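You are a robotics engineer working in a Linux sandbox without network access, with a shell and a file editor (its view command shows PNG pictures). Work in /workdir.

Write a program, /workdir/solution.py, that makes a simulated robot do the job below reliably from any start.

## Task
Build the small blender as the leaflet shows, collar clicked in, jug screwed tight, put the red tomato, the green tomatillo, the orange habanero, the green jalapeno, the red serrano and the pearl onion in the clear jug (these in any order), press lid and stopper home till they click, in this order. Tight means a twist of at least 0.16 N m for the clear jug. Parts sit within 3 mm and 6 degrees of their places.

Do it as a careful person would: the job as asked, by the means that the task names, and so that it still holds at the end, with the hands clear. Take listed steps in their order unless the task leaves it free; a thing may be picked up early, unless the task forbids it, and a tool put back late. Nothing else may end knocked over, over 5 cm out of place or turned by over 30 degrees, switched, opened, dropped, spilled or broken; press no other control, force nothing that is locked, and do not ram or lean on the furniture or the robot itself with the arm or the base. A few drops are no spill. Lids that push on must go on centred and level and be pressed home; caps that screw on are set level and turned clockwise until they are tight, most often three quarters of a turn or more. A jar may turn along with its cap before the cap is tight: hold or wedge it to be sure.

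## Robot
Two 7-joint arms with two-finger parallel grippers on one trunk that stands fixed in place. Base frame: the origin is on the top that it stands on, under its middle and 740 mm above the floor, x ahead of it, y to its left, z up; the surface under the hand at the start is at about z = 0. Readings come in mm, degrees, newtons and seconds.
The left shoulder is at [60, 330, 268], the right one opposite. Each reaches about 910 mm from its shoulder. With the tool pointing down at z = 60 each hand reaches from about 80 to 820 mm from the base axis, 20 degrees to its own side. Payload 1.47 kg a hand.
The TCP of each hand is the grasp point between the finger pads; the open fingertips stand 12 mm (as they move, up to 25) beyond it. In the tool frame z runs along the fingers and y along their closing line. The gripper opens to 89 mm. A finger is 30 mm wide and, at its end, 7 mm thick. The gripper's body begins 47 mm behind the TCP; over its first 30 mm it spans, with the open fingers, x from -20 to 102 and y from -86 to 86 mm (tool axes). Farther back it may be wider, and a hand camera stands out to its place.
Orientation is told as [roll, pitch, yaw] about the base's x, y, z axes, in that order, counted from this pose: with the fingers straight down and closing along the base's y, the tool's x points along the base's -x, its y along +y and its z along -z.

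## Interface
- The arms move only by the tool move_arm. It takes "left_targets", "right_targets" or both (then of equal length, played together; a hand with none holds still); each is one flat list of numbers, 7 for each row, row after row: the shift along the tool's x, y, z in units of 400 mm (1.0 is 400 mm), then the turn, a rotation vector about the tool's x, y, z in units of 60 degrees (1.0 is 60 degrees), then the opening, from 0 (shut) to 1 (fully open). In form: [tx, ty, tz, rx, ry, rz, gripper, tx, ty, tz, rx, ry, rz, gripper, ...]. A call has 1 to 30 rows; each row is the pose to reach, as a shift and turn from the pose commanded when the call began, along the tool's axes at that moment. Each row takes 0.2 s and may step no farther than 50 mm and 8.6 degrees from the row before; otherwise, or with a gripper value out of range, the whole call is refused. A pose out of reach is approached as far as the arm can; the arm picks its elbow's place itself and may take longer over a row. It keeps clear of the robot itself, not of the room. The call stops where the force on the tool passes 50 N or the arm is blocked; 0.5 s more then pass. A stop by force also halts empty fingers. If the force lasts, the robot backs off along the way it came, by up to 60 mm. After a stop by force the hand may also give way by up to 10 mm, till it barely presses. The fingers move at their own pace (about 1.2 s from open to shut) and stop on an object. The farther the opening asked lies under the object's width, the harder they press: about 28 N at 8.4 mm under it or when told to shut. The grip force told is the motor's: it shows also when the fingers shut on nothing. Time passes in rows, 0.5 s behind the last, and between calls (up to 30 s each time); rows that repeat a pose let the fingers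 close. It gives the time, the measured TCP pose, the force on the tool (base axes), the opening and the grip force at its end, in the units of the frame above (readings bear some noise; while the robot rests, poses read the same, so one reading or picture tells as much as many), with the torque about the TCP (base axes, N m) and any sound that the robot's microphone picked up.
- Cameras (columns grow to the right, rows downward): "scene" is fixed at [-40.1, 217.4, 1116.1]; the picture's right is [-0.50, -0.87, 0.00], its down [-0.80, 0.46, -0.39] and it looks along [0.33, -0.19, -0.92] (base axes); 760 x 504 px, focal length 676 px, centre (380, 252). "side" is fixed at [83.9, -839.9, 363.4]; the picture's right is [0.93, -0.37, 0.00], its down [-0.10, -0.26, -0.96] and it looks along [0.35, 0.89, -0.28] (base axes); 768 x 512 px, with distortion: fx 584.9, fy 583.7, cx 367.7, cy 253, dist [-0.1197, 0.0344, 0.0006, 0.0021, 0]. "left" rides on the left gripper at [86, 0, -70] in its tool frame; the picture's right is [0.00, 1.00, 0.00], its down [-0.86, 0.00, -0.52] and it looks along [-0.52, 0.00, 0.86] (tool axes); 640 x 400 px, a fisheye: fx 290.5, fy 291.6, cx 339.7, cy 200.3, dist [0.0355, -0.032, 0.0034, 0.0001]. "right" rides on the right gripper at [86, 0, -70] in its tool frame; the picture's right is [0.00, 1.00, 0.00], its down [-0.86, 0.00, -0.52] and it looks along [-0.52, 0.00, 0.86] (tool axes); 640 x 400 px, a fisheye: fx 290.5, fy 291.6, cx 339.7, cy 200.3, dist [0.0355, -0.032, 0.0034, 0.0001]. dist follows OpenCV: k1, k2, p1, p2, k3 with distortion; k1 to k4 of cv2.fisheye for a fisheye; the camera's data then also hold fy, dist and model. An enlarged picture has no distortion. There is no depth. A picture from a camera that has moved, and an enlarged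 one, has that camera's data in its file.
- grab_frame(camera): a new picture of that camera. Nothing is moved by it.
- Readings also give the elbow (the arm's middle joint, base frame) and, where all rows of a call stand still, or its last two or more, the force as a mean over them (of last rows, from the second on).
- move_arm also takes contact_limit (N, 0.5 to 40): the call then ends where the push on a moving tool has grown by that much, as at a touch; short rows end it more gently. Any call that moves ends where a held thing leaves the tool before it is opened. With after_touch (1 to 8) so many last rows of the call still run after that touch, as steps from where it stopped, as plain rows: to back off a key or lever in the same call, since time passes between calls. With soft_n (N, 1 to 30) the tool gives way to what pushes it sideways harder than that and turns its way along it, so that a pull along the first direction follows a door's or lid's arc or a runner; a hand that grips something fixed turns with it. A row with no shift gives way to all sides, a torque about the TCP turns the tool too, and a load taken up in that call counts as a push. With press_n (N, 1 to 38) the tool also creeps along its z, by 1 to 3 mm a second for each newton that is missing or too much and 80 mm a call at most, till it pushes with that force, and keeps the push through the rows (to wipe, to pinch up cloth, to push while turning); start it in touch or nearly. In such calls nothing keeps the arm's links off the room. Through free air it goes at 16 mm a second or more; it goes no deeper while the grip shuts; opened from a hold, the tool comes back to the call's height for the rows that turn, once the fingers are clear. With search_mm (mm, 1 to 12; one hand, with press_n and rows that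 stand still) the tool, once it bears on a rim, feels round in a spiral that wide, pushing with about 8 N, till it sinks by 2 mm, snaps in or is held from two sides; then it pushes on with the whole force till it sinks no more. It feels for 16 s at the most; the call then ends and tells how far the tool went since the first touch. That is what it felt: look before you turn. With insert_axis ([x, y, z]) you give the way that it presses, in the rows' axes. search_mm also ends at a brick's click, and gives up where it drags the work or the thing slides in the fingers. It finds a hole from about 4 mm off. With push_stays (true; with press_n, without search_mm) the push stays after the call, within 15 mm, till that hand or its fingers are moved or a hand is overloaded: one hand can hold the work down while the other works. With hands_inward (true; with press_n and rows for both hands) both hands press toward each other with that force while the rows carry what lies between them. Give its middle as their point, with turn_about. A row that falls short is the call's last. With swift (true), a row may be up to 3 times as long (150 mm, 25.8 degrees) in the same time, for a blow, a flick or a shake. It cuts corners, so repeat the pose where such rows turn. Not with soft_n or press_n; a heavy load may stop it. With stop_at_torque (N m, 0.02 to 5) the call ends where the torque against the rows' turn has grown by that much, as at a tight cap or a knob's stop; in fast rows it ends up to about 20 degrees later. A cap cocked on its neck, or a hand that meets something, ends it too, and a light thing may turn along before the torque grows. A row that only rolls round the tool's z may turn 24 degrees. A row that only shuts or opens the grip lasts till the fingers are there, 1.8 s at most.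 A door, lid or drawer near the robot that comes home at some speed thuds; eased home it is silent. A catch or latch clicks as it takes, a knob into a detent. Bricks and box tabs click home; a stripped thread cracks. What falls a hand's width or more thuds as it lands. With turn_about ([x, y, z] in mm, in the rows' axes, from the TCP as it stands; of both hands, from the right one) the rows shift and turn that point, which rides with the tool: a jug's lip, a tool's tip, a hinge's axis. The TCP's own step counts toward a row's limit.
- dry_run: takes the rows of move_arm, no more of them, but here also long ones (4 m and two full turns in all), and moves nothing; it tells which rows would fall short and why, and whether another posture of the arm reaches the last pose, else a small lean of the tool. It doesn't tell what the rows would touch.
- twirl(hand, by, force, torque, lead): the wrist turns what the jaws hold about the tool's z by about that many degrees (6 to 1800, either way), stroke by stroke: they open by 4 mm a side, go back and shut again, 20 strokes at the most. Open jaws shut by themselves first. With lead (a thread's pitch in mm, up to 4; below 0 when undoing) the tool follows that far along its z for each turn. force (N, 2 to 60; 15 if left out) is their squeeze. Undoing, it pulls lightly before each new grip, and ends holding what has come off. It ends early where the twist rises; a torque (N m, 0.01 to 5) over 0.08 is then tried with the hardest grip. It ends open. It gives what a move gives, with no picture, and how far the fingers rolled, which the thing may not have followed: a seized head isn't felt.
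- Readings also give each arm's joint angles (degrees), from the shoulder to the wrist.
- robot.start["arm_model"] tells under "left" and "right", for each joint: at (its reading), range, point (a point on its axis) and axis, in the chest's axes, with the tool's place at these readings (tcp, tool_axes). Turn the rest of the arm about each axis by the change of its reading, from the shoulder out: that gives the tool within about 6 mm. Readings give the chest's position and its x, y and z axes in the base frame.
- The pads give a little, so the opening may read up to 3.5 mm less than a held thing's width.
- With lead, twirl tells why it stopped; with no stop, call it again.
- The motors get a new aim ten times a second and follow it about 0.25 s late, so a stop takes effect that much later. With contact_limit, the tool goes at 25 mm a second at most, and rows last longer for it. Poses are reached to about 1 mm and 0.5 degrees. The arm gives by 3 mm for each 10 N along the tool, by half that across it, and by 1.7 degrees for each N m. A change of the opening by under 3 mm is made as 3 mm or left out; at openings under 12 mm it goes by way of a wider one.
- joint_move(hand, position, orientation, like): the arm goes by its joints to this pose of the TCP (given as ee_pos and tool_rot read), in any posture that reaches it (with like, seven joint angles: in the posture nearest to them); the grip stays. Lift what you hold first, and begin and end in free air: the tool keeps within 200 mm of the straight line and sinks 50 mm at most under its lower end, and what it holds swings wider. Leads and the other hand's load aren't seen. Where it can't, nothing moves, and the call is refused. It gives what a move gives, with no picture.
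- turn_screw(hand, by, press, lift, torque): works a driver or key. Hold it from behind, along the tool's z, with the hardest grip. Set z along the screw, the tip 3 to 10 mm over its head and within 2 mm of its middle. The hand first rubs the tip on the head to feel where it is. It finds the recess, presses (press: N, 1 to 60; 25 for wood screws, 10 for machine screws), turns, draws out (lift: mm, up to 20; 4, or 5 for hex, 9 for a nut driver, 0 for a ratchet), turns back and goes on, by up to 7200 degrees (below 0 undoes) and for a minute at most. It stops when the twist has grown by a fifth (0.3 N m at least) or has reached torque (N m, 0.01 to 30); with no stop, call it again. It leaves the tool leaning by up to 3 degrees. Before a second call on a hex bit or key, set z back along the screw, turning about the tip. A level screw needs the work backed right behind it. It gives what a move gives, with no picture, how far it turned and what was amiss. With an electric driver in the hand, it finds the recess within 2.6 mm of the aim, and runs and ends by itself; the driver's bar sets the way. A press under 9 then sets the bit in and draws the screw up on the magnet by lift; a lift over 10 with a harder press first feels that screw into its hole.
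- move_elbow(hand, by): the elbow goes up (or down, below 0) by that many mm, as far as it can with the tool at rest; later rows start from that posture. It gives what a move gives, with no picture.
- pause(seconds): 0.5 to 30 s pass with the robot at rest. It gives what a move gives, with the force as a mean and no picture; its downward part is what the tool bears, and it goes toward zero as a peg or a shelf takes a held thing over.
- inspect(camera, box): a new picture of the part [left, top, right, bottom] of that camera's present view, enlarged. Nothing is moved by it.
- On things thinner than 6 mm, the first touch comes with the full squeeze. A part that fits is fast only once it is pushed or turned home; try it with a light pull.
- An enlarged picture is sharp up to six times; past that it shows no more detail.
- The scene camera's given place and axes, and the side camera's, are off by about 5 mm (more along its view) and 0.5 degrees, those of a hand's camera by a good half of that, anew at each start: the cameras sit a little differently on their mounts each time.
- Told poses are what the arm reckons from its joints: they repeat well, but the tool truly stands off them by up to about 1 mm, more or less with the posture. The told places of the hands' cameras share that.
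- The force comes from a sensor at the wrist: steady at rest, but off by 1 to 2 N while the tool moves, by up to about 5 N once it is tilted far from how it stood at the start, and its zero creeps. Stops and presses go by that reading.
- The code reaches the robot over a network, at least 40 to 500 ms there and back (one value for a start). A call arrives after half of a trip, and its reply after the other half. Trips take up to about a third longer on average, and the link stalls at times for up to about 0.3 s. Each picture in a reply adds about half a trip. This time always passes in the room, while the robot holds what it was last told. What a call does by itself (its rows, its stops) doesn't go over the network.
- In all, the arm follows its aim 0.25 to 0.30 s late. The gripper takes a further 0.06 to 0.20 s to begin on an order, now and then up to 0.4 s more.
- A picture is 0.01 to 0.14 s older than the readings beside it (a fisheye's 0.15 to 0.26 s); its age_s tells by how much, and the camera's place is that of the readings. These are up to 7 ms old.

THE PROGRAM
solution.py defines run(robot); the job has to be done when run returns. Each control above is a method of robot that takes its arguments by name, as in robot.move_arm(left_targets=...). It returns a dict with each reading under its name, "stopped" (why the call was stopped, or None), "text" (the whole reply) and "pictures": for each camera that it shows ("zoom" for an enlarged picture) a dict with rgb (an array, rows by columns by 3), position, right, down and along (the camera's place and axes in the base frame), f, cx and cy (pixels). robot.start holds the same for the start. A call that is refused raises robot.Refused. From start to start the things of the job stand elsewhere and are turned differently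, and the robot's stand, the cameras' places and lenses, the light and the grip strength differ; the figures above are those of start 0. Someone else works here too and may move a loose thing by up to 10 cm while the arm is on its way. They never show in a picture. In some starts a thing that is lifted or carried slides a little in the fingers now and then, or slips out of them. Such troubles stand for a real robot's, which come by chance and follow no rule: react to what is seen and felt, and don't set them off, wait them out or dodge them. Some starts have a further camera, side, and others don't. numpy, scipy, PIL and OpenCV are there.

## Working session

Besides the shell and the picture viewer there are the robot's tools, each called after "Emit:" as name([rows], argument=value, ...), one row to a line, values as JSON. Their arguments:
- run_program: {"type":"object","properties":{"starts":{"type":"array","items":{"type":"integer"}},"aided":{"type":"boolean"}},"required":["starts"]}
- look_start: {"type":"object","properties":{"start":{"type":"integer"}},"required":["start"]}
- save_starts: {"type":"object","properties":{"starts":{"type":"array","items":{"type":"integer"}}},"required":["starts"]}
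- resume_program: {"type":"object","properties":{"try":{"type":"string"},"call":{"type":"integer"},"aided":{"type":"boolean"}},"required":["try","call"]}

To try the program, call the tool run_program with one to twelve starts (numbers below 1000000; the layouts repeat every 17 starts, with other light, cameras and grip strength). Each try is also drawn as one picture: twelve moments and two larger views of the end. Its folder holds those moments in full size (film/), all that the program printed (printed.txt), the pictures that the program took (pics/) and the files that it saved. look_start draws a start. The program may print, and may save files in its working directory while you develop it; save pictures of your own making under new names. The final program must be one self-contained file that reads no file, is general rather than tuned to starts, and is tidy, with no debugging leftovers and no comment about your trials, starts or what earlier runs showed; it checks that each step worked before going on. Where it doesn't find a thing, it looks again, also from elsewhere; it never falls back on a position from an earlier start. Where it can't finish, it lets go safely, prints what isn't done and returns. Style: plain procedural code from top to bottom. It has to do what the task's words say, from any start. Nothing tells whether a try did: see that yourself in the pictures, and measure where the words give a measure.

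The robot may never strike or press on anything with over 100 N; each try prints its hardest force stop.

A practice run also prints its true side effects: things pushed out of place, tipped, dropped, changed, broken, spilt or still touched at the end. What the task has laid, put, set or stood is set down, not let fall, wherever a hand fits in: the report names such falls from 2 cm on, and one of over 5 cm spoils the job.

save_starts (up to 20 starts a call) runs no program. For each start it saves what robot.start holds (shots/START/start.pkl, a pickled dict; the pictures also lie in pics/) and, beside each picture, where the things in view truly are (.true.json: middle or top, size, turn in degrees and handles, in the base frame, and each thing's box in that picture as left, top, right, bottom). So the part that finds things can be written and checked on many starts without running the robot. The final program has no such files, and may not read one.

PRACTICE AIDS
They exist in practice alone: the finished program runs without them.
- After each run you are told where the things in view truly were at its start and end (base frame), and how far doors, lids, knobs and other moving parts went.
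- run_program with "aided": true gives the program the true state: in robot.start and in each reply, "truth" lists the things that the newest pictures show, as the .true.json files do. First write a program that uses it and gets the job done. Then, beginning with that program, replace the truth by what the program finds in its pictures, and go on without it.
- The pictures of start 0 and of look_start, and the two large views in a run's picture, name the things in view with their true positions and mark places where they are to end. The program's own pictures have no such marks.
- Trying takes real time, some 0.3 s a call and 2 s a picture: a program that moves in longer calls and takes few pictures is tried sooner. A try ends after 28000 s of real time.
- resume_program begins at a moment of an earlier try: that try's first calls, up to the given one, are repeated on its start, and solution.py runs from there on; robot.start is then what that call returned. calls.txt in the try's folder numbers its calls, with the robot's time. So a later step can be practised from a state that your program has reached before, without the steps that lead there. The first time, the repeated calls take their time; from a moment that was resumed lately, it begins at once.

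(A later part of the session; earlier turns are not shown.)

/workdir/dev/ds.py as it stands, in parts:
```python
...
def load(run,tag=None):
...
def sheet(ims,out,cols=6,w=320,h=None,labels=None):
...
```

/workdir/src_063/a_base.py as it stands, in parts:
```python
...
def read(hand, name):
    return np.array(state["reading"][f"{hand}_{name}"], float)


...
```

```bash
cd /workdir && cat dev/ds.py && cat src/g_place.py src/h_run.py
```

```text
import sys,glob,pickle,cv2,numpy as np,re
sys.path.insert(0,'/workdir/dev')
_src=''.join(open(f).read() for f in sorted(glob.glob('/workdir/src/*.py')))
exec(compile(_src,'src','exec'))
from gt import *
np.set_printoptions(precision=2,suppress=True,linewidth=200)
class _R0: start=pickle.load(open('/workdir/shots/1/start.pkl','rb'))
begin(_R0)
def load(run,tag=None):
    out=[]
    with open(f'{run}/views.pkl','rb') as f:
        while True:
            try: v=pickle.load(f)
            except EOFError: break
            if tag and not re.match(tag,v['tag']): continue
            v['rgb']=cv2.imdecode(v['rgb'],1); v['run']=run; v['start']=int(run.split('start')[-1]); out.append(v)
    return out
def runs(a,b=None): return [r for r in sorted(glob.glob('/workdir/runs/*_start*')) if a<=int(r.split('/')[-1].split('_')[0])<=(b or a) and glob.glob(r+'/views.pkl')]
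def sheet(ims,out,cols=6,w=320,h=None,labels=None):
    h=h or w; T=[]
    for k,i in enumerate(ims):
        if i.ndim==2: i=np.dstack([i]*3)
        i=np.ascontiguousarray(np.clip(i,0,255).astype(np.uint8)); s=min(w/i.shape[1],h/i.shape[0]); i=cv2.resize(i,None,fx=s,fy=s,interpolation=cv2.INTER_AREA)
        c=np.zeros((h,w,3),np.uint8); c[:i.shape[0],:i.shape[1]]=i[:h,:w]
        if labels: cv2.putText(c,str(labels[k]),(3,13),0,0.45,(0,0,0),3); cv2.putText(c,str(labels[k]),(3,13),0,0.45,(255,255,0),1)
        T.append(c)
    while len(T)%cols: T.append(np.zeros_like(T[0]))
    cv2.imwrite('/workdir/my/'+out,np.vstack([np.hstack(T[i:i+cols]) for i in range(0,len(T),cols)])[...,::-1])
def draw(v,name,pose,gamma=0.65,img=None):
    im=np.ascontiguousarray((255*(v['rgb']/255.)**gamma).astype(np.uint8)) if img is None else img
    P,T,W=visible_edges(name,pose,v)
    for p,w in zip(project(v,carry(pose,P)),W):
        if w>0 and np.all(abs(p)<3000): cv2.circle(im,(int(p[0]*8),int(p[1]*8)),10,(255,0,255),-1,cv2.LINE_AA,3)
    return im
def reset():
    for h in HANDS: state['mount'][h]=np.eye(4)
def mvals(h,v):
    seat=shift(v['camera'][:3,3]); M=np.linalg.inv(seat)@state['mount'][h]@seat
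    return np.r_[M[:3,3],rotation_of(M)]
RUN={int(r.split('start')[-1]):r for r in runs(32,34)}
import os
MO=pickle.load(open('/workdir/my/mounts.pkl','rb')) if os.path.exists('/workdir/my/mounts.pkl') else {}
def use(v):
    state['mount'][v['hand']]=v['mount'] if not np.allclose(v['mount'],np.eye(4)) else MO.get((v['start'],v['hand']),np.eye(4)); return v


# ---------------------------------------------------------------- setting in place

# Heights over the table of a part's foot: when let go, when just clear of its seat, and while it is lined up.
SEATS = {"collar": (93, 106, 135), "rotor": (86, 104, 135), "gasket": (116, 132, 152), "jug": (109, 115, 130),
         "lid": (247, 257, 315), "stopper": (266, 278, 305)}
RIM_HEIGHT = 254


def seat_for(name, held, yaw):
    """The tool's pose when a thing is where it is to be let go.

    The fingers don't fit into the collar, so the gasket's free side is dipped down to its seat.
    """
    if name in VEGETABLES:
        return shift(axis_point(RIM_HEIGHT - 29)) @ downward(yaw)
    centre = axis_point(SEATS[name][0])
    pose = shift(centre) @ turn(Z, yaw + bearing(things["motor"][:3, 0])) @ np.linalg.inv(held)
    if name == "gasket":
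        free = unit(pose[:3, 1] * [1, 1, 0]) * np.sign(held[1, 3])
        pose = shift(centre - 22.4 * free) @ turn(np.cross(Z, free), 16) @ shift(24 * free - centre) @ pose
    return pose


def orbited(pose, by):
    centre = axis_point(pose[2, 3])
    return shift(centre) @ turn(Z, by) @ shift(-centre) @ pose


def ways_to_seat(name, hand, held):
    options, height = [], 270 if name in ("collar", "rotor", "gasket") else TRAVEL_HEIGHT
    for yaw in (0, 180) if name == "collar" else range(0, 360, 15):
        pose = seat_for(name, held, yaw)
        hover = shift(0, 0, 90 if name in VEGETABLES else SEATS[name][2] - SEATS[name][0]) @ pose
        path = [above(hand, hover, height), hover, pose] + [orbited(pose, by) for by in (-35, -70) if name == "jug"]
        options.append(option(hand, path, GRIPS[name][1], yaw=yaw))
    return options


def bring(name, hand, checked):
    """Carries a thing over its seat, and gives the way taken and the tool's pose for letting go, or None.

    With checked, the other hand has just measured the blender, so it may be hidden from this one.
    """
    way = start_on(ways_to_seat(name, hand, state["held"][hand][1]), state["built"])
    before = axis_point(0)
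    if not way or hangs_loose(name, hand) or not (name == "jug" or sight_blender(hand, 110) or checked):
        return None
    if apart(axis_point(0), before) > 5:
        return None
    state["tried"].append(way)
    if not move(hand, shift(0, 0, 25) @ way["path"][1]) or touch(hand, way["path"][1], 6):
        return None
    if not (sight_hanging_jug(hand) if name == "jug" else sight_blender(hand, 5) or checked):
        return None
    if name not in (*VEGETABLES, "jug"):
        sight_load(hand)
    return seat_for(name, state["held"][hand][1], way["yaw"])


def feel_in(name, hand, height):
    """Slides a part round a widening spiral under a light push until the tool has sunk below that height."""
    axes, centre = tool(hand)[:3, :3], carry(np.linalg.inv(tool(hand)), axis_point(SEATS[name][0]))
    angles = np.arange(73) * np.pi / 6
    offsets = 0.1 * angles[:, None] * np.transpose([np.cos(angles), np.sin(angles), 0 * angles]) @ axes
    wiggles = 7 * np.sin(0.8 * angles) * (name == "collar")
    for first in range(0, 72, 6):
        if tool(hand)[2, 3] < height:
            break
        rows = [row(hand, shift(offsets[i] - offsets[first]) @ turn(axes[2], wiggles[i] - wiggles[first]))
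                for i in range(first + 1, first + 7)]
        play(hand, rows, turn_about=centre.tolist(), insert_axis=(-axes[2]).tolist(), press_n=2, soft_n=3)
    return tool(hand)[2, 3] < height


def lower(name, hand, goal):
    """Lowers a thing into its place, feeling for the way in if it lands on an edge; true once it is in."""
    if name in VEGETABLES:
        move(hand, shift(0, 0, 60) @ goal)
        touch(hand, goal, 4)
        return tool(hand)[2, 3] < goal[2, 3] + 15
    rest, clear, hover = SEATS[name]
    state["heard"] = ""
    ready = shift(0, 0, clear - rest) @ goal
    if not move(hand, shift(0, 0, hover - rest) @ goal, 15) or touch(hand, ready, 6) or not settle(hand, ready):
        return False
    touched = touch(hand, shift(0, 0, rest - clear - 6) @ tool(hand))
    if name == "gasket":
        return tool(hand)[2, 3] < goal[2, 3] + 10
    if not (touched and feel_in(name, hand, goal[2, 3] + (1.7 if name == "jug" else 2.5))):
        return False
    return name != "jug" or catch_thread(hand)


def release(name, hand):
    """Lets go of a thing that is in its place."""
    if name in VEGETABLES:
        let_go(hand, state["opening"][hand] + 6)
    else:
        yaw = bearing((tool(hand) @ state["held"][hand][1])[:3, 0])
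        things[name] = shift(axis_point(SEATS[name][0] - 1)) @ turn(Z, yaw)
        nudge(hand, 0.5 * Z)
        let_go(hand, GRIPS[name][1] + {"gasket": 3.5, "jug": 22}.get(name, 11))
    state["built"].append(name)


def gasket_is_in():
    """Whether the gasket lies or hangs in the collar."""
    return apart(things["gasket"][:, 3], axis_point(0)) < 8 and lowest("gasket", things["gasket"]) < 110


def put_in(name):
    """Takes a thing to its place in the blender and lets go of it there; gives the hand, still at that place.

    A thing that won't go in, or that hangs loose, is put back and gripped afresh.
    """
    for _ in range(5):
        try:
            hand, lost = pick_up(name), False
            for _ in range(4):
                if hangs_loose(name, hand):
                    break
                if lost:
                    find_blender([other(hand)])
                    slide_back([other(hand)])
                goal = bring(name, hand, lost)
                lost = goal is None
                if goal is not None and lower(name, hand, goal):
                    release(name, hand)
                    return hand
            put_back(hand)
        except Slipped:
            hand = next(hand for hand in HANDS if state["held"][hand])
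            fall, source = ((pose @ state["held"][hand][1])[:2, 3] for pose in (tool(hand), state["origin"]))
            if name in VEGETABLES and apart(fall, axis_point(0)) < 25:
                release(name, hand)
                return hand
            print(f"The {name} slipped out of the hand.")
            state["spotted"][name] = [(4, shift(fall, 20)), (2, shift(source, 20))]
            may_have_fallen(name)
            back_off(name, hand)
            if name == "gasket" and sight_perched(name, fall) and gasket_is_in():
                state["built"].append(name)
                return hand
    raise Trouble(f"the {name} didn't get into its place")


def sight_gasket(hand):
    """Looks into the collar and gives the gasket's pose."""
    for aside in 0, 50, -50:
        view = look_at(axis_point(100), [hand], 170, aside, 5) and sight_blender(hand, 8)
        if view:
            hanging = [shift(axis_point(106)) @ tilt @ shift(0, 0, -2) for tilt in tipped(12, 8)[1:]]
            pose, support = measure("gasket", [shift(axis_point(100)), *hanging], view, 1.5, 1.5)
            if support > 0.42:
                return pose
        else:
            find_blender([hand])
    raise Trouble("the gasket doesn't show in the collar")


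def tamp_gasket(pose):
    """Presses the raised side of a hanging gasket down with the corner of one fingertip; gives the hand."""
    options = []
    for aside in range(-75, 76, 15):
        for side in 1, -1:
            tip = (shift(axis_point(103)) @ turn(Z, bearing(-pose[:3, 2]) + aside - side * 90)
                   @ shift(-2.5, side * 29.5, 0) @ downward(0, 35) @ shift(15, 0, -tip_reach(12)))
            options += [option(hand, [above(hand, tip), shift(0, 0, 40) @ tip, tip], 12, (aside / 15) ** 2)
                        for hand in HANDS]
    way = start_on(options, state["built"])
    if not way:
        raise Trouble("the gasket hangs out of reach")
    hand, (_, over, tip) = way["hand"], way["path"]
    state["tried"].append(way)
    set_opening(hand, 12)
    move(hand, over)
    settle(hand, shift(0, 0, 15) @ tip)
    touch(hand, tip)
    wait(hand, 10, press_n=13, insert_axis=(-tip[2, :3]).tolist())
    move(hand, over, 8)
    withdraw(hand)
    return hand


def press_home(name, hand, height, opening):
    """Presses a part's face at that height down with the fingertips, harder step by step, until it clicks."""
    heading = bearing(tool(hand)[:3, 0])
    nudge(hand, 30 * Z, pace=10)
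    set_opening(hand, opening)
    for off in 0, 40, -40:
        pose = shift(axis_point(height + tip_reach(opening))) @ downward(heading + off)
        move(hand, shift(0, 0, 28) @ pose)
        settle(hand, shift(0, 0, 8) @ pose)
        touch(hand, shift(0, 0, -2) @ pose)
        for push in range(6, 37, 5):
            wait(hand, 4, press_n=push, soft_n=2)
            if "snap" in state["heard"] or "click" in state["heard"]:
                return withdraw(hand)
        nudge(hand, 28 * Z, pace=5)
    raise Trouble(f"the {name} didn't click home")


# ---------------------------------------------------------------- screwing the jug on

def twist(hand):
    """The torque with which the jug resists a clockwise turn, in N m, plus the sensor's offset."""
    lever = (tool(hand)[:3, 3] - axis_point(RIM_HEIGHT)) / 1000
    return (read(hand, "ft_torque") + np.cross(lever, force(hand)))[2]


def orbit(hand, by, **options):
    """Turns the held jug about its axis while pressing it down lightly; gives how far the hand turned."""
    start = tool(hand)
    up, count = start[2, :3], int(abs(by) / 4.01) + 1
    rows = [row(hand, turn(up, by * min(i / count, 1))) for i in range(1, count + 4)]
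    centre = carry(np.linalg.inv(start), axis_point(112))
    play(hand, rows, turn_about=centre.tolist(), insert_axis=(-up).tolist(), press_n=2, **options)
    return rotation_of(tool(hand) @ np.linalg.inv(start))[2]


def catch_thread(hand):
    """Gives the jug a first part turn and tries it with a light pull; true if the thread holds it."""
    turned = sum(orbit(hand, -20, soft_n=2, stop_at_torque=0.2) for _ in range(3))
    pose = tool(hand)
    if touch(hand, shift(0, 0, 7) @ pose, 4):
        move(hand, pose, 2, hold=1)
        return True
    move(hand, orbited(tool(hand), -turned / 2))
    move(hand, orbited(tool(hand), -turned / 2))
    return False


def rim_pinch(around, heading):
    return things["jug"] @ turn(Z, around) @ shift(49.8, 0, 147.3) @ turn(Y, 5) @ downward(heading)


def stroke(hand):
    """Pinches the jug's wall and turns it clockwise as far as the arm goes; true once it is tight.

    It is tight when the twist is far over what is asked, or has been well over it for a good part of the stroke.
    """
    wait(hand)
    offset, rest, turned, twists = twist(hand), force(hand), 0, [0]
    if not 3 < set_opening(hand, 0) < 9:
        return False
    while turned < (130 if twists[-1] < 0.1 else 160) and len(twists) < 45:
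        if twists[-1] < 0.1 and np.linalg.norm((force(hand) - rest)[:2]) > 3:
            wait(hand, 4, soft_n=1)
        by = orbit(hand, -10 if twists[-1] < 0.1 else -3)
        things["jug"] = shift(0, 0, max(by / 55, 104 - things["jug"][2, 3])) @ orbited(things["jug"], by)
        turned -= by
        twists.append(twist(hand) - offset)
        if min(twists[-2:]) > 0.38 or np.sum(np.greater(twists, 0.2)) > 7:
            return True
    return False


def screw_tight():
    """Turns the jug clockwise by its rim, stroke by stroke, until the twist shows that it is tight."""
    for _ in range(7):
        options = []
        for around in range(40, 321, 20):
            for heading in 90, -90:
                pose = rim_pinch(around, heading)
                path = [shift(0, 0, 70) @ pose, *(orbited(pose, -by) for by in range(0, 141, 35))]
                options += [option(hand, [above(hand, path[0]), *path], 30, pinch=(around, heading)) for hand in HANDS]
        way = start_on(options, state["built"])
        hand, before = way and way["hand"], axis_point(0)
        if not (way and sight_blender(hand, 110) and apart(axis_point(0), before) < 10
                and move(hand, way["path"][1]) and sight_blender(hand, 8)):
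            find_blender(HANDS)
            continue
        set_opening(hand, 30)
        settle(hand, shift(0, 0, 25) @ rim_pinch(*way["pinch"]), 0.6)
        tight = not touch(hand, rim_pinch(*way["pinch"])) and stroke(hand)
        set_opening(hand, 30)
        withdraw(hand)
        if tight:
            things["jug"][2, 3] = 104
            return
    raise Trouble("the jug didn't come tight")


# ---------------------------------------------------------------- the job

def get_bearings():
    """Finds the things, and sets both cameras right."""
    for hand in HANDS:
        rise(hand)
    survey()
    stands = leads("motor")
    locate("motor")
    state["stand"] = min(stands or [things["motor"]], key=lambda place: apart(place[:, 3], axis_point(0)))
    for name in LOOKS:
        assume(name)
    for attempt in range(9):
        waiting = sorted(filter(state["handicap"].get, HANDS), key=lambda hand: apart(shoulder(hand), axis_point(0)))
        if len(waiting) < 2:
            slide_back(HANDS)
        if not waiting:
            break
        hand = waiting[-1] if attempt % 3 == 2 else waiting[0]
        if calibrate(hand):
            state["handicap"][hand] = 0
        else:
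            locate("motor")
    if len(waiting) == 2:
        raise Trouble("the motor unit couldn't be measured")
    locate("jug")


def fit_collar():
    press_home("collar", put_in("collar"), 97, 6)


def fit_rotor():
    withdraw(put_in("rotor"))


def fit_gasket():
    hand = put_in("gasket")
    nudge(hand, 40 * Z, pace=8)
    withdraw(hand)
    state["tried"].clear()
    for _ in range(10):
        pose = sight_gasket(hand)
        if slant(pose) < 6 and pose[2, 3] < 102.5:
            return
        hand = tamp_gasket(pose)
    raise Trouble("the gasket wouldn't lie flat")


def fit_jug():
    withdraw(put_in("jug"))
    screw_tight()


def add_vegetable(name):
    withdraw(put_in(name))


def fit_lid():
    press_home("lid", put_in("lid"), 260, 62)


def fit_stopper():
    press_home("stopper", put_in("stopper"), 290, 6)


def run(robot):
    begin(robot)
    steps = [
        ("looking the table over", get_bearings),
        ("clicking the collar in", fit_collar),
        ("setting the rotor in", fit_rotor),
        ("laying the gasket in", fit_gasket),
        ("screwing the jug on", fit_jug),
        *((f"putting the {name} in", lambda name=name: add_vegetable(name)) for name in VEGETABLES),
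        ("pressing the lid home", fit_lid),
        ("pressing the stopper home", fit_stopper),
    ]
    try:
        while steps:
            state["tried"].clear()
            steps[0][1]()
            steps.pop(0)
        print("The blender is built, filled and closed.")
    except (Trouble, robot.Refused) as trouble:
        print(f"Stopped because {trouble}. Not done: {', '.join(what for what, _ in steps)}.")
    for hand in HANDS:
        if state["held"][hand]:
            put_back(hand)
        park(hand)
```

```bash
cd /workdir && cat src/b_view.py src/c_edges.py src/d_spot.py
```

```text
# ---------------------------------------------------------------- pictures

def as_view(picture, hand):
    """A picture with its camera's pose in the frame of the tool that carries it."""
    camera = shift(picture["position"])
    camera[:3, :3] = np.transpose([picture["right"], picture["down"], picture["along"]])
    return dict(picture, hand=hand, tool=tool(hand), camera=relative(tool(hand), camera),
                width=float(read(hand, "grip_width")), load=state["held"][hand])


def eye(view):
    return view["tool"] @ state["mount"][view["hand"]] @ view["camera"]


def project(view, points):
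    x, y, z = np.moveaxis(carry(np.linalg.inv(eye(view)), points), -1, 0)
    if view.get("model") == "fisheye":
        off = np.hypot(x, y) + 1e-9
        angle = np.minimum(np.arctan2(off, z), 1.4)
        scale = angle * np.polyval([*view["dist"][::-1], 1], angle ** 2) / off
    else:
        scale = 1 / np.maximum(z, 1)
    return np.stack([view["cx"] + view["f"] * x * scale, view["cy"] + view.get("fy", view["f"]) * y * scale], -1)


def wide_view(hand):
    wait(hand, 2)
    return as_view(call("grab_frame", camera=hand)["pictures"][hand], hand)


def close_view(hand, point, radius):
    """An enlarged picture of what lies within a radius of a point."""
    wait(hand, 2)
    lens = dict(state["lens"][hand], tool=tool(hand))
    corners = project(lens, point + radius * np.array([(1, 0), (-1, 0), (0, 1), (0, -1)]) @ eye(lens)[:3, :2].T)
    size = np.array(lens["rgb"].shape[1::-1])
    first = np.clip(corners.min(0), 0, size - 40)
    box = np.hstack([first, np.clip(corners.max(0), first + 40, size)])
    return as_view(call("inspect", camera=hand, box=box.round().astype(int).tolist())["pictures"]["zoom"], hand)


def viewpoint(point, heading, pitch, distance):
    """The tool pose from which the hand's camera looks straight at a point."""
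    pose = downward(heading, pitch)
    return placed(pose, point - carry(pose, np.array([86, 0, -70]) + distance * np.array([-0.517, 0, 0.856])))


# ---------------------------------------------------------------- measuring parts by their edges

# solid: rings of material that hide what lies behind them (inner and outer radius, foot, top).
# rings: circular edges (radius, height, weight). walls: cones whose outline shows (radius and
# height at both ends, weight). lines: straight edges (both ends, weight).
MODELS = {
    "motor": dict(
        solid=[(12, 56, 80, 92), (30, 37, 92, 103)],
        rings=[(56, 92, 1), (56, 80, 1), (12, 92, 1), (12, 80, 1)]),
    "slots": dict(
        lines=[((s * 29.6, y * 7.4, 103), (s * 35.4, y * 8.8, 103), 1) for s in (1, -1) for y in (1, -1)]
        + [((x, -4.5, 103), (x, 4.5, 103), -0.7) for x in (-37, -30, 30, 37)]),
    "collar": dict(
        solid=[(9.9, 29, 0, 4), (25, 29, 0, 20)],
        rings=[(29, 20, 1), (29, 0, 0.5), (25, 20, 1), (9.9, 4, 1), (9.9, 0, 0.5)],
        walls=[(29, 8, 29, 20, 1)]),
    "tab left": dict(
        solid=[(0, 29, 0, 20)],
        lines=[((s * 30.5, s * 4.5, 7), (s * 37.5, s * 4.5, 7), 1) for s in (1, -1)]),
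    "tab right": dict(
        solid=[(0, 29, 0, 20)],
        lines=[((s * 30.5, s * -4.5, 7), (s * 37.5, s * -4.5, 7), 1) for s in (1, -1)]),
    "tab end": dict(
        solid=[(0, 29, 0, 20)],
        lines=[((s * 38, -4, 7), (s * 38, 4, 7), 1) for s in (1, -1)]),
    "rotor": dict(
        solid=[(0, 24, 11, 13), (0, 6, 13, 36.2), (0, 7, 1, 11)],
        rings=[(24.1, 13, 1), (24.1, 11, 0.3), (7, 1, 1), (7, 10.8, 1), (6, 36.2, 0.7)],
        walls=[(6.5, 22, 6.5, 35, 1), (7, 2, 7, 10, 1)]),
    "gasket": dict(
        solid=[(18.7, 24, 0, 4)],
        rings=[(24, 4, 1), (24, 0, 1), (18.7, 4, 1), (18.7, 0, 1)]),
    "ribs": dict(
        solid=[(18.7, 24, 0, 4)],
        lines=[((x, -26, 0), (x, 26, 0), 1) for x in (-14, -8, 8, 14)]),
    "lid": dict(
        solid=[(15, 57, 10, 13), (15, 23, 13, 28)],
        rings=[(57, 13, 1), (23, 28, 1), (15, 28, 1)]),
    "stopper": dict(
        solid=[(0, 18.6, 9.4, 22.3), (0, 14.6, 2.4, 9.4), (0, 12.4, 0, 2.4)],
        rings=[(18.6, 22.3, 1), (18.9, 9.4, 1), (14.6, 2.4, 1), (12.4, 0, 1)],
        walls=[(19, 11, 19, 21, 1), (14.6, 3, 14.6, 9, 1)]),
    "onion's outline": dict(
        rings=[(16, 0, 1)]),
    "jug's foot": dict(
        solid=[(21.7, 24.1, 0, 11)],
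        rings=[(24.1, 0, 1), (21.7, 0, 0.7)],
        walls=[(24.1, 1, 24.1, 11, 2), (24.6, 14, 38.6, 29, 1)]),
    "jug": dict(
        rings=[(53.3, 149.3, 1), (24.1, 0, 1)],
        walls=[(42.8, 33, 53.2, 147, 1), (24.6, 14, 38.6, 29, 1), (24.1, 1, 24.1, 11, 1)],
        tubes=[((60, 0, 56), (78, 0, 59), 7.2, 1), ((87, 0, 75), (89, 0, 118), 7.2, 1),
               ((64, 0, 134), (78, 0, 134), 7.2, 1)]),
}


def blender_model():
    """The edges of the blender as far as it is built, in the motor's frame."""
    plate = [(56, 92, 1), (56, 80, 1)]
    if "collar" not in state["built"]:
        return MODELS["motor"]
    if "jug" not in state["built"]:
        return dict(solid=MODELS["motor"]["solid"] + [(25, 29, 92, 112)], rings=[(29, 112, 1), (25, 112, 1)] + plate)
    solid = [(0, 56, 80, 92), (0, 32, 92, 128), (0, 42, 128, 170), (0, 46, 170, 210), (0, 49, 210, 245)]
    rim = things["jug"][2, 3] + 150
    top = [(53.3, rim, 1), (50.6, rim, 1)]
    if "lid" in state["built"]:
        solid, top = solid + [(0, 57, 256, 259), (15, 23, 259, 274)], [(57, 259, 1), (23, 274, 1), (15, 274, 1)]
    return dict(solid=solid, rings=top + plate, walls=[(42.8, rim - 117, 53.2, rim - 3, 1)])


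def blender_top():
    return max(top for *_, top in blender_model()["solid"])


def model_edges(name, viewer):
    """Points along a part's edges as seen from a place in its frame: points, tangents, weights."""
    model = MODELS[name]
    chains, lines = [], list(model.get("lines", []))
    for radius, height, weight in model.get("rings", []):
        angles = np.linspace(0, 2 * np.pi, int(24 + 2 * radius), endpoint=False)
        cos, sin = np.cos(angles), np.sin(angles)
        chains.append(np.stack(np.broadcast_arrays(radius * cos, radius * sin, height, -sin, cos, 0, weight), 1))
    for r0, z0, r1, z1, weight in model.get("walls", []):
        share = (r0 + (r1 - r0) * (viewer[2] - z0) / (z1 - z0)) / np.hypot(*viewer[:2])
        for side in (1, -1) if abs(share) < 0.9 else ():
            spin = turn(Z, bearing(viewer) + side * np.degrees(np.arccos(share)))
            lines.append((*carry(spin, [(r0, 0, z0), (r1, 0, z1)]), weight))
    for start, end, radius, weight in model.get("tubes", []):
        aside = radius * unit(np.cross(np.subtract(end, start), viewer - start))
        lines += [(start + side * aside, end + side * aside, weight) for side in (1, -1)]
    for start, end, weight in lines:
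        along = np.subtract(end, start)
        points = np.linspace(start, end, int(4 + np.linalg.norm(along) / 3))
        chains.append(np.hstack([points, np.tile([*unit(along), weight], (len(points), 1))]))
    table = np.vstack(chains)
    return table[:, :3], table[:, 3:6], table[:, 6]


def visible_edges(name, pose, view):
    """The part's edges, with weight zero where the part itself, the fingers or their load hide them."""
    viewer = relative(pose, eye(view))[:3, 3]
    points, tangents, weights = model_edges(name, viewer)
    rays = points[:, None] + unit(viewer - points)[:, None] * np.geomspace(0.5, 110, 28)[:, None]
    radius, height = np.hypot(rays[..., 0], rays[..., 1]), rays[..., 2]
    hidden = np.zeros(radius.shape, bool)
    for inner, outer, foot, top in MODELS[name].get("solid", []):
        hidden |= (radius > inner + 0.02) & (radius < outer - 0.02) & (height > foot + 0.02) & (height < top - 0.02)
    x, y, z = np.moveaxis(carry(relative(view["tool"], pose), rays), -1, 0)
    out, back = abs(y) - view["width"] / 2, tip_reach(view["width"]) - z
    hidden |= (abs(x) < 16.5) & (back > -1) & (out > -0.5) & (out < 9 + 0.25 * back)
    hidden = hidden.any(1)
    if view.get("load") and view["load"][0] not in (name, "jug", "gasket"):
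        frame = relative(view["tool"] @ view["load"][1], pose)
        ends, start = carry(frame, points), carry(frame, viewer)
        for _, radius, *levels in BULK[view["load"][0]]:
            for level in levels:
                share = (level - start[2]) / (ends[:, 2:] - start[2])
                crossings = start + share * (ends - start)
                hidden |= (share[:, 0] < 1) & (np.linalg.norm(crossings[:, :2], axis=1) < radius + 1)
    return points, tangents, weights * ~hidden


def sample(image, pixels):
    pixels = pixels.astype(np.float32)
    return cv2.remap(image, pixels[..., 0], pixels[..., 1], cv2.INTER_LINEAR, borderMode=cv2.BORDER_REPLICATE)


def softened(view, blur):
    if blur not in view:
        view[blur] = cv2.GaussianBlur(np.log(view["rgb"].astype(np.float32) + 8), (0, 0), blur)
    return view[blur]


def in_picture(view, pose, points, tangents):
    """Pixels of edge points, the directions across the edges, and pixels per mm there."""
    pixels = project(view, carry(pose, points))
    along = project(view, carry(pose, points + 0.1 * tangents)) - pixels
    scale = view["f"] / np.linalg.norm(carry(pose, points) - eye(view)[:3, 3], axis=1)
    inside = ((pixels > 4) & (pixels < np.array(view["rgb"].shape[1::-1]) - 5)).all(1)
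    return pixels, unit(along[:, ::-1] * [1, -1] + 1e-9), scale, inside


def contrast(view, pixels, across, blur):
    """How plain an edge is at each pixel, from 0 to 1; the first axis runs along the edges."""
    image = softened(view, blur)
    step = sample(image, pixels + across * blur) - sample(image, pixels - across * blur)
    return np.linalg.norm(ndimage.uniform_filter1d(step, 3, axis=0), axis=-1)


def match_edges(name, pose, view, reach):
    """Finds the picture's edge next to each edge point of the part, up to reach mm away."""
    points, tangents, weights = visible_edges(name, pose, view)
    pixels, across, scale, inside = in_picture(view, pose, points, tangents)
    span = max(3, int(reach * np.median(scale)))
    offsets = np.arange(-span - 1, span + 2)
    strength = contrast(view, pixels[:, None] + across[:, None] * offsets[:, None], across[:, None], 1.3)
    before, here, after = strength[:, :-2], strength[:, 1:-1], strength[:, 2:]
    appeal = (here >= before) * (here >= after) * here / (here + 0.15) * np.exp(-(offsets[1:-1] / span) ** 2)
    best = np.arange(len(points)), appeal.argmax(1)
    bend = np.maximum(2 * here[best] - before[best] - after[best], 1e-6)
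    offset = offsets[1:-1][best[1]] + np.clip((after[best] - before[best]) / (2 * bend), -0.5, 0.5)
    plain = (appeal[best] > 0) * here[best] ** 2 / (here[best] ** 2 + 0.08 ** 2)
    goal, near = pixels + across * offset[:, None], np.maximum(0.35, 1.2 / scale)
    return points, goal, across / scale[:, None], weights * inside, plain, near


def small_move(values):
    return shift(values[:3]) @ turn(values[3:])


def fit_edges(name, pose, views, spread, reach=2.5):
    """Refines a part's pose, which may be off by spread along and about the part's axes.

    Gives the pose and the share of the part's edges that the pictures bear out.
    """
    middle = shift(0, 0, MODELS[name]["rings"][0][1])
    values, firmness = np.zeros(6), np.array(spread, float) ** -2

    def moved(values):
        return pose @ middle @ small_move(values) @ np.linalg.inv(middle)

    def misses(values):
        return np.hstack([((project(view, carry(moved(values), points)) - goal) * across).sum(1)
                          for view, (points, goal, across, *_) in zip(views, matches)])

    for width in np.geomspace(reach, reach / 4, 7):
        matches = [match_edges(name, moved(values), view, width) for view in views]
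        weights, plain, near = np.hstack([match[3:] for match in matches])
        miss = misses(values)
        slopes = np.transpose([misses(values + 0.01 * step) - miss for step in np.eye(6)]) / 0.01
        change = np.zeros(6)
        for tolerance in np.geomspace(width, width / 3, 5):
            trust = 2 * weights * plain / (1 + ((miss + slopes @ change) / tolerance) ** 2) ** 2
            change = -np.linalg.solve(slopes.T * trust @ slopes + np.diag(firmness),
                                      slopes.T * trust @ miss + values * firmness)
        values = values + change
    return moved(values), np.sum(weights * plain * (abs(misses(values)) < near)) / (weights.sum() + 5)


def search_edges(name, pose, views, reach, step):
    """The level shift of a pose, by up to reach, at which the part's edges fit best: score and pose."""
    grid = np.arange(-reach, reach + step / 2, step)
    shifts, scores = np.stack(np.broadcast_arrays(grid[:, None], grid, 0), -1).reshape(-1, 3), 0
    for view in views:
        points, tangents, weights = visible_edges(name, pose, view)
        pixels, across, scale, inside = in_picture(view, pose, points, tangents)
        pixels = project(view, carry(pose, points)[:, None] + shifts)
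        strength = contrast(view, pixels, across[:, None], max(1, round(0.5 * step * np.median(scale))))
        scores += (weights * inside) @ (strength / (strength + 0.2)) / (abs(weights) @ inside + 5)
    return scores.max(), shift(shifts[scores.argmax()]) @ pose


def find_slots(name, pose, view):
    """How well a pair of tabs, slots or ribs shows at each degree of half a turn."""
    return np.array([search_edges(name, pose @ turn(Z, yaw), [view], 0, 0.8)[0] for yaw in range(180)])


def solve_mount(views, poses):
    """Sets the camera's seat so that the motor, as measured in each view, stands in one place.

    Gives how far the measurements then lie apart.
    """
    hand, seat = views[0]["hand"], shift(views[0]["camera"][:3, 3])
    seen = [carry(relative(eye(view), pose), 92 * Z) for view, pose in zip(views, poses)]

    def misses(values):
        state["mount"][hand] = seat @ small_move(values) @ np.linalg.inv(seat)
        places = np.array([carry(eye(view), point) for view, point in zip(views, seen)])
        return (places - [*places[:, :2].mean(0), 92]) * [1, 1, 0.4]

    values = optimize.least_squares(
        lambda values: np.hstack([misses(values).ravel() / 0.3, values / [3, 3, 4, 0.2, 0.2, 0.2]]), np.zeros(6)).x
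    return abs(misses(values)).max()


# ---------------------------------------------------------------- spotting things by colour and outline

def oval(length, width=None, count=20):
    """An outline, counter-clockwise; with a negative length it runs the other way, as round a hole."""
    angles = np.linspace(0, 2 * np.pi, count, endpoint=False)
    return np.stack([length * np.cos(angles), abs(width or length) * np.sin(angles)], 1)


def polygon(corners, count):
    corners = np.array([*corners, corners[0]], float)
    marks = np.hstack([0, np.cumsum(np.linalg.norm(np.diff(corners, axis=0), axis=1))])
    return np.transpose([np.interp(np.linspace(0, marks[-1], count, endpoint=False), marks, c) for c in corners.T])


# Middle and half width of the hue, and the saturation that makes it plain.
HUES = {"red": (7, 17, 0.35), "orange": (36, 15, 0.22), "lime": (75, 21, 0.3), "green": (106, 22, 0.25),
        "teal": (168, 34, 0.15)}

# Colour, heights of the outline, its slack, how deep the colour reaches in from it,
# the turns to try, and the outlines seen from above.
LOOKS = {
    "leaflet": ("grey", (0,), 12, 24, (-6, -3, 0, 3, 6),
                [polygon([(40, 215), (0, 215), (0, -215), (40, -215)], 60)[:32]]),
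    "motor": ("grey", (90,), 7, 14, [0], [oval(56, count=30), oval(-12, count=8)]),
    "collar": ("dark", (10, 26), 4.5, 11, [0], [oval(29, count=24), oval(-10, count=8)]),
    "rotor": ("grey", (21,), 5, 20, [0], [oval(23)]),
    "gasket": ("red", (17,), 2.7, 2.7, [0], [oval(24), oval(-18.7)]),
    "jug": ("grey", (52,), 8, 22, range(0, 360, 10),
            [polygon([(-75, -25), (-62, -25), (-42, -44), (75, -54), (75, 54), (-42, 44), (-62, 25), (-75, 25)], 44)]),
    "lid": ("teal", (20,), 7, 14, [0], [oval(57, count=30), oval(-14, count=6)]),
    "stopper": ("dark", (14, 30), 4.5, 15, [0], [oval(19)]),
    "tomato": ("red", (26,), 6, 10, [0], [oval(21)]),
    "tomatillo": ("lime", (24,), 6, 10, [0], [oval(18.5)]),
    "onion": ("white", (24,), 5, 10, [0], [oval(17)]),
    "habanero": ("orange", (23,), 5, 8, [0], [oval(14.5)]),
    "jalapeno": ("green", (18,), 4.5, 8, range(0, 180, 10), [oval(23, 10)]),
    "serrano": ("red", (16,), 4.5, 7, range(0, 180, 10), [oval(23, 8)]),
}

# The underside of a fallen rotor mirrors the table, so it is spotted by its black shaft.
SHAFT_LOOK = ("dark", (27,), 3, 6, [0], [oval(7.5, count=12)])


def ramp(value, start, end):
    return np.clip((value - start) / (end - start), 0, 1)


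def shades(rgb, colour):
    """For each pixel, a level that is higher on a thing of this colour than beside it, and how well the colour fits."""
    high, low = rgb.max(-1), rgb.min(-1)
    saturation = (high - low) / (high + 12)
    if colour in HUES:
        hue, spread, plain = HUES[colour]
        beyond = abs(wrap(cv2.cvtColor(rgb, cv2.COLOR_RGB2HSV)[..., 0] - hue)) - spread
        return ramp(beyond, 16, 0) * saturation / plain, ramp(beyond, 3, -3)
    fits = ramp(saturation, 0.55, 0.38)
    if colour == "white":
        blueness = (rgb[..., 2] - rgb[..., 0]) / (high + 12)
        return np.log(low + 8) / 0.25 + ramp(low, 240, 255), fits * ramp(blueness, 0.24, 0.14)
    return {"dark": -np.log(high + 8) / 0.3, "grey": -saturation / 0.2}[colour], fits


def unblocked(view):
    """A mask of the picture without its border and without the hand that took it."""
    if "unblocked" not in view:
        mask = np.zeros(view["rgb"].shape[:2], np.float32)
        mask[2:-2, 2:-2] = 1
        balls = np.vstack([hand_balls(view["width"])[:-4], [(18, y, -62, 14) for y in range(-50, 51, 10)]])
        centres = carry(view["tool"], balls[:, :3])
        edges = project(view, centres[:, None] + (balls[:, 3:, None] + 4) * oval(1) @ eye(view)[:3, :2].T)
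        for edge in np.clip(edges, -9000, 9000).astype(np.int32):
            cv2.fillPoly(mask, [edge], 0)
        view["unblocked"] = mask
    return view["unblocked"]


def flattened(view, colour, ground, heights, cell):
    """A view laid onto level planes: their shades, which cells it shows, and how steeply it looks at them."""
    rays = np.dstack([ground, np.full(ground.shape[:2], heights[-1])]) - eye(view)[:3, 3]
    distance = np.linalg.norm(rays, axis=-1)
    rgb = cv2.GaussianBlur(view["rgb"].astype(np.float32), (0, 0), max(0.5, 0.3 * cell * view["f"] / distance.min()))
    layers = []
    for height in heights:
        pixels = project(view, np.dstack([ground, np.full(distance.shape, height)]))
        layers.append(shades(sample(rgb, pixels), colour))
    shown = sample(unblocked(view), pixels) * (rays @ eye(view)[:3, 2] > 0.55 * distance)
    return np.array(layers), shown, abs(rays[..., 2]) / distance


def match_look(look, views, middle, reach):
    """The places within reach of a point that have this look: scores from 0 to 1 and level poses."""
    colour, heights, slack, depth, turns, outlines = look
    points = np.vstack(outlines)
    outward = np.vstack([unit(np.gradient(line, axis=0)[:, ::-1] * [1, -1]) for line in outlines])
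    probes = points[:, None] + outward[:, None] * np.array([-slack, -depth, slack, 2.3 * slack])[:, None]
    cell = slack / 1.5
    rim = int(np.linalg.norm(probes, axis=-1).max() / cell) + 2
    nx, ny = (np.ones(2) * reach / cell).astype(int)
    ground = middle[:2] + cell * np.moveaxis(np.mgrid[-nx - rim:nx + rim + 1, -ny - rim:ny + rim + 1], 0, -1)

    def window(layer, offset):
        x, y = rim + np.round(offset / cell).astype(int)
        return layer[..., x:x + 2 * nx + 1, y:y + 2 * ny + 1]

    total, weights = np.zeros((2, len(turns), 2 * nx + 1, 2 * ny + 1), np.float32)
    for view in views:
        layers, shown, steepness = flattened(view, colour, ground, heights, cell)
        for i, angle in enumerate(turns):
            votes, cover = 0, 0
            for probe in probes @ turn(Z, angle)[:2, :2].T:
                inner, core, outer, far = (window(layers[:, 0], offset) for offset in probe)
                step = np.clip(np.minimum(inner, core) - np.maximum(outer, far), 0, 1)
                seen = window(shown, probe[0]) * window(shown, probe[2]) / len(probes)
                votes, cover = votes + seen * (step * window(layers[:, 1], probe[0])).max(0), cover + seen
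            weight = (cover * window(steepness, np.zeros(2))) ** 6
            total[i] += weight * ndimage.maximum_filter(votes, 1 + 2 * int(7 / cell) * (len(views) > 1))
            weights[i] += weight
    scores = total / np.maximum(weights, 0.1)
    best = ndimage.gaussian_filter(scores.max(0), 0.7 if len(views) == 1 else 5 / cell)
    peaks = np.argwhere((best == ndimage.maximum_filter(best, int(30 / cell))) & (best > 0.2))
    yaws = np.array(turns)[scores.argmax(0)]
    return [(scores[:, x, y].max(), shift(ground[x + rim, y + rim], heights[0]) @ turn(Z, yaws[x, y]))
            for x, y in peaks]


def best_first(found):
    return sorted(found, key=lambda item: -item[0])


def spot(name, views, middle, reach):
    """Where a thing may lie within reach of a point: scores and level poses, best first."""
    found = match_look(LOOKS[name], views, middle, reach)
    if name == "rotor" and name in state["upset"]:
        found += [(0.7 * score, place) for score, place in match_look(SHAFT_LOOK, views, middle, reach)]
    return best_first(found)[:20]
```

```bash
cd /workdir && cat > dev/t93.py <<'E'
exec(open('dev/ds.py').read())
V=load('runs/065_start170')
print(len(V))
idx=[67,68,69,70,71,75,76,77,78]
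sheet([255*(V[i]['rgb']/255.)**0.65 for i in idx],'a.png',5,380,labels=[f"{i+1} {V[i]['tag']}" for i in idx])
E
python3 dev/t93.py; cat runs/065_start170/printed.txt | tail -5; grep -n "motor" runs/065_start170/log.txt | head -5; python3 -c "
import json
for t in json.load(open('shots/0/pics/000_scene.true.json')) if False else []: print(t)
"; ls shots/0/pics; cat shots/0/pics/*scene.true.json | head -60
```

```text
120
The lid slipped out of the hand.
The stopper slipped out of the hand.
2:    52     measure motor: #7 sup 0.80 err [ 3.58  1.43 -4.65] tilt 0.0/0 yaw 72
5:    61   measure motor: #8 sup 0.90 err [ 4.03 -3.2  -3.73] tilt 0.1/0 yaw 72
6:    65   measure motor: #9 sup 0.91 err [ 4.18  1.6  -4.04] tilt 0.1/0 yaw 72
7:    69   measure motor: #10 sup 0.92 err [ 0.38  4.03 -3.59] tilt 0.1/0 yaw 72
9:    69   measure motor: #10 sup 0.89 err [ 0.13 -0.67  0.01] tilt 0.1/0 yaw 72
000_left.json
000_left.png
000_left.true.json
000_right.json
000_right.png
000_right.true.json
000_scene.json
000_scene.png
000_scene.true.json
000_side.json
000_side.png
000_side.true.json
{"time_s": 0.0, "things": [{"name": "teal motor unit", "centre": [314.0, 85.0, 52.0], "size": [144.0, 151.0, 103.0], "yaw": -72.0, "tilt": 0, "foot_top_z": [0.0, 103.0], "box": [298, 247, 385, 336]}, {"name": "steel rotor", "centre": [447.0, 267.0, 27.0], "size": [48.0, 48.0, 37.0], "yaw": 71.0, "tilt": 0, "foot_top_z": [8.0, 45.0], "box": [199, 268, 227, 295]}, {"name": "red gasket", "centre": [288.0, 330.0, 18.0], "size": [48.0, 48.0, 4.0], "yaw": -90.0, "tilt": 0, "foot_top_z": [16.0, 20.0], "box": [203, 365, 234, 395]}, {"name": "black jug collar", "centre": [202.0, 312.0, 14.0], "size": [76.0, 58.0, 20.0], "yaw": 176.0, "tilt": 6, "foot_top_z": [0.0, 28.0], "box": [233, 398, 271, 445]}, {"name": "clear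 jug", "centre": [427.0, 469.0, 44.0], "size": [152.0, 105.0, 149.0], "yaw": 42.0, "tilt": 85, "foot_top_z": [-45.0, 132.0], "box": [70, 292, 159, 398]}, {"name": "red tomato", "centre": [246.0, -355.0, 26.0], "size": [42.0, 41.0, 36.0], "yaw": -123.0, "tilt": 4, "foot_top_z": [5.0, 46.0], "box": [565, 197, 589, 220]}, {"name": "mini jug", "top": [382.0, 487.0, 50.0], "size": [68.0, 68.0], "yaw": 42.0}, {"name": "green tomatillo", "centre": [314.0, -333.0, 23.0], "size": [37.0, 36.0, 31.0], "yaw": -123.0, "tilt": 4, "foot_top_z": [6.0, 40.0], "box": [534, 175, 555, 195]}, {"name": "orange habanero", "centre": [224.0, -289.0, 23.0], "size": [29.0, 28.0, 30.0], "yaw": -123.0, "tilt": 7, "foot_top_z": [5.0, 40.0], "box": [545, 226, 562, 244]}, {"name": "green jalapeno", "centre": [199.0, -213.0, 16.0], "size": [52.0, 22.0, 20.0], "yaw": -64.0, "tilt": 28, "foot_top_z": [0.0, 33.0], "box": [516, 258, 534, 286]}, {"name": "red serrano", "centre": [267.0, -190.0, 14.0], "size": [52.0, 18.0, 16.0], "yaw": -83.0, "tilt": 64, "foot_top_z": [0.0, 28.0], "box": [475, 236, 503, 255]}, {"name": "pearl onion", "centre": [292.0, -267.0, 24.0], "size": [34.0, 34.0, 31.0], "yaw": -162.0, "tilt": 0, "foot_top_z": [8.0, 39.0], "box": [511, 203, 531, 221]}, {"name": "teal jug lid", "centre": [409.0, -266.0, 22.0], "size": [114.0, 114.0, 28.0], "yaw": 17.0, "tilt": 0, "foot_top_z": [8.0, 36.0], "box": [453, 136, 516, 191]}, {"name": "black lid stopper", "centre": [350.0, -148.0, 20.0], "size": [38.0, 38.0, 24.0], "yaw": 18.0, "tilt": 0, "foot_top_z": [8.0, 32.0], "box": [437, 204, 458, 226]}, {"name": "yellow prep board", "centre": [370.0, 345.0, 10.0], "size": [290.0, 260.0, 19.0], "yaw": -90.0, "tilt": 0, "foot_top_z": [0.0, 19.0], "box": [85, 243, 303, 458]}, {"name": "blender leaflet", "centre":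 [620.0, 102.0, 133.0], "size": [420.0, 193.0, 265.0], "yaw": -88.0, "tilt": 0, "foot_top_z": [0.0, 265.0], "box": [136, 0, 379, 263]}]}
```

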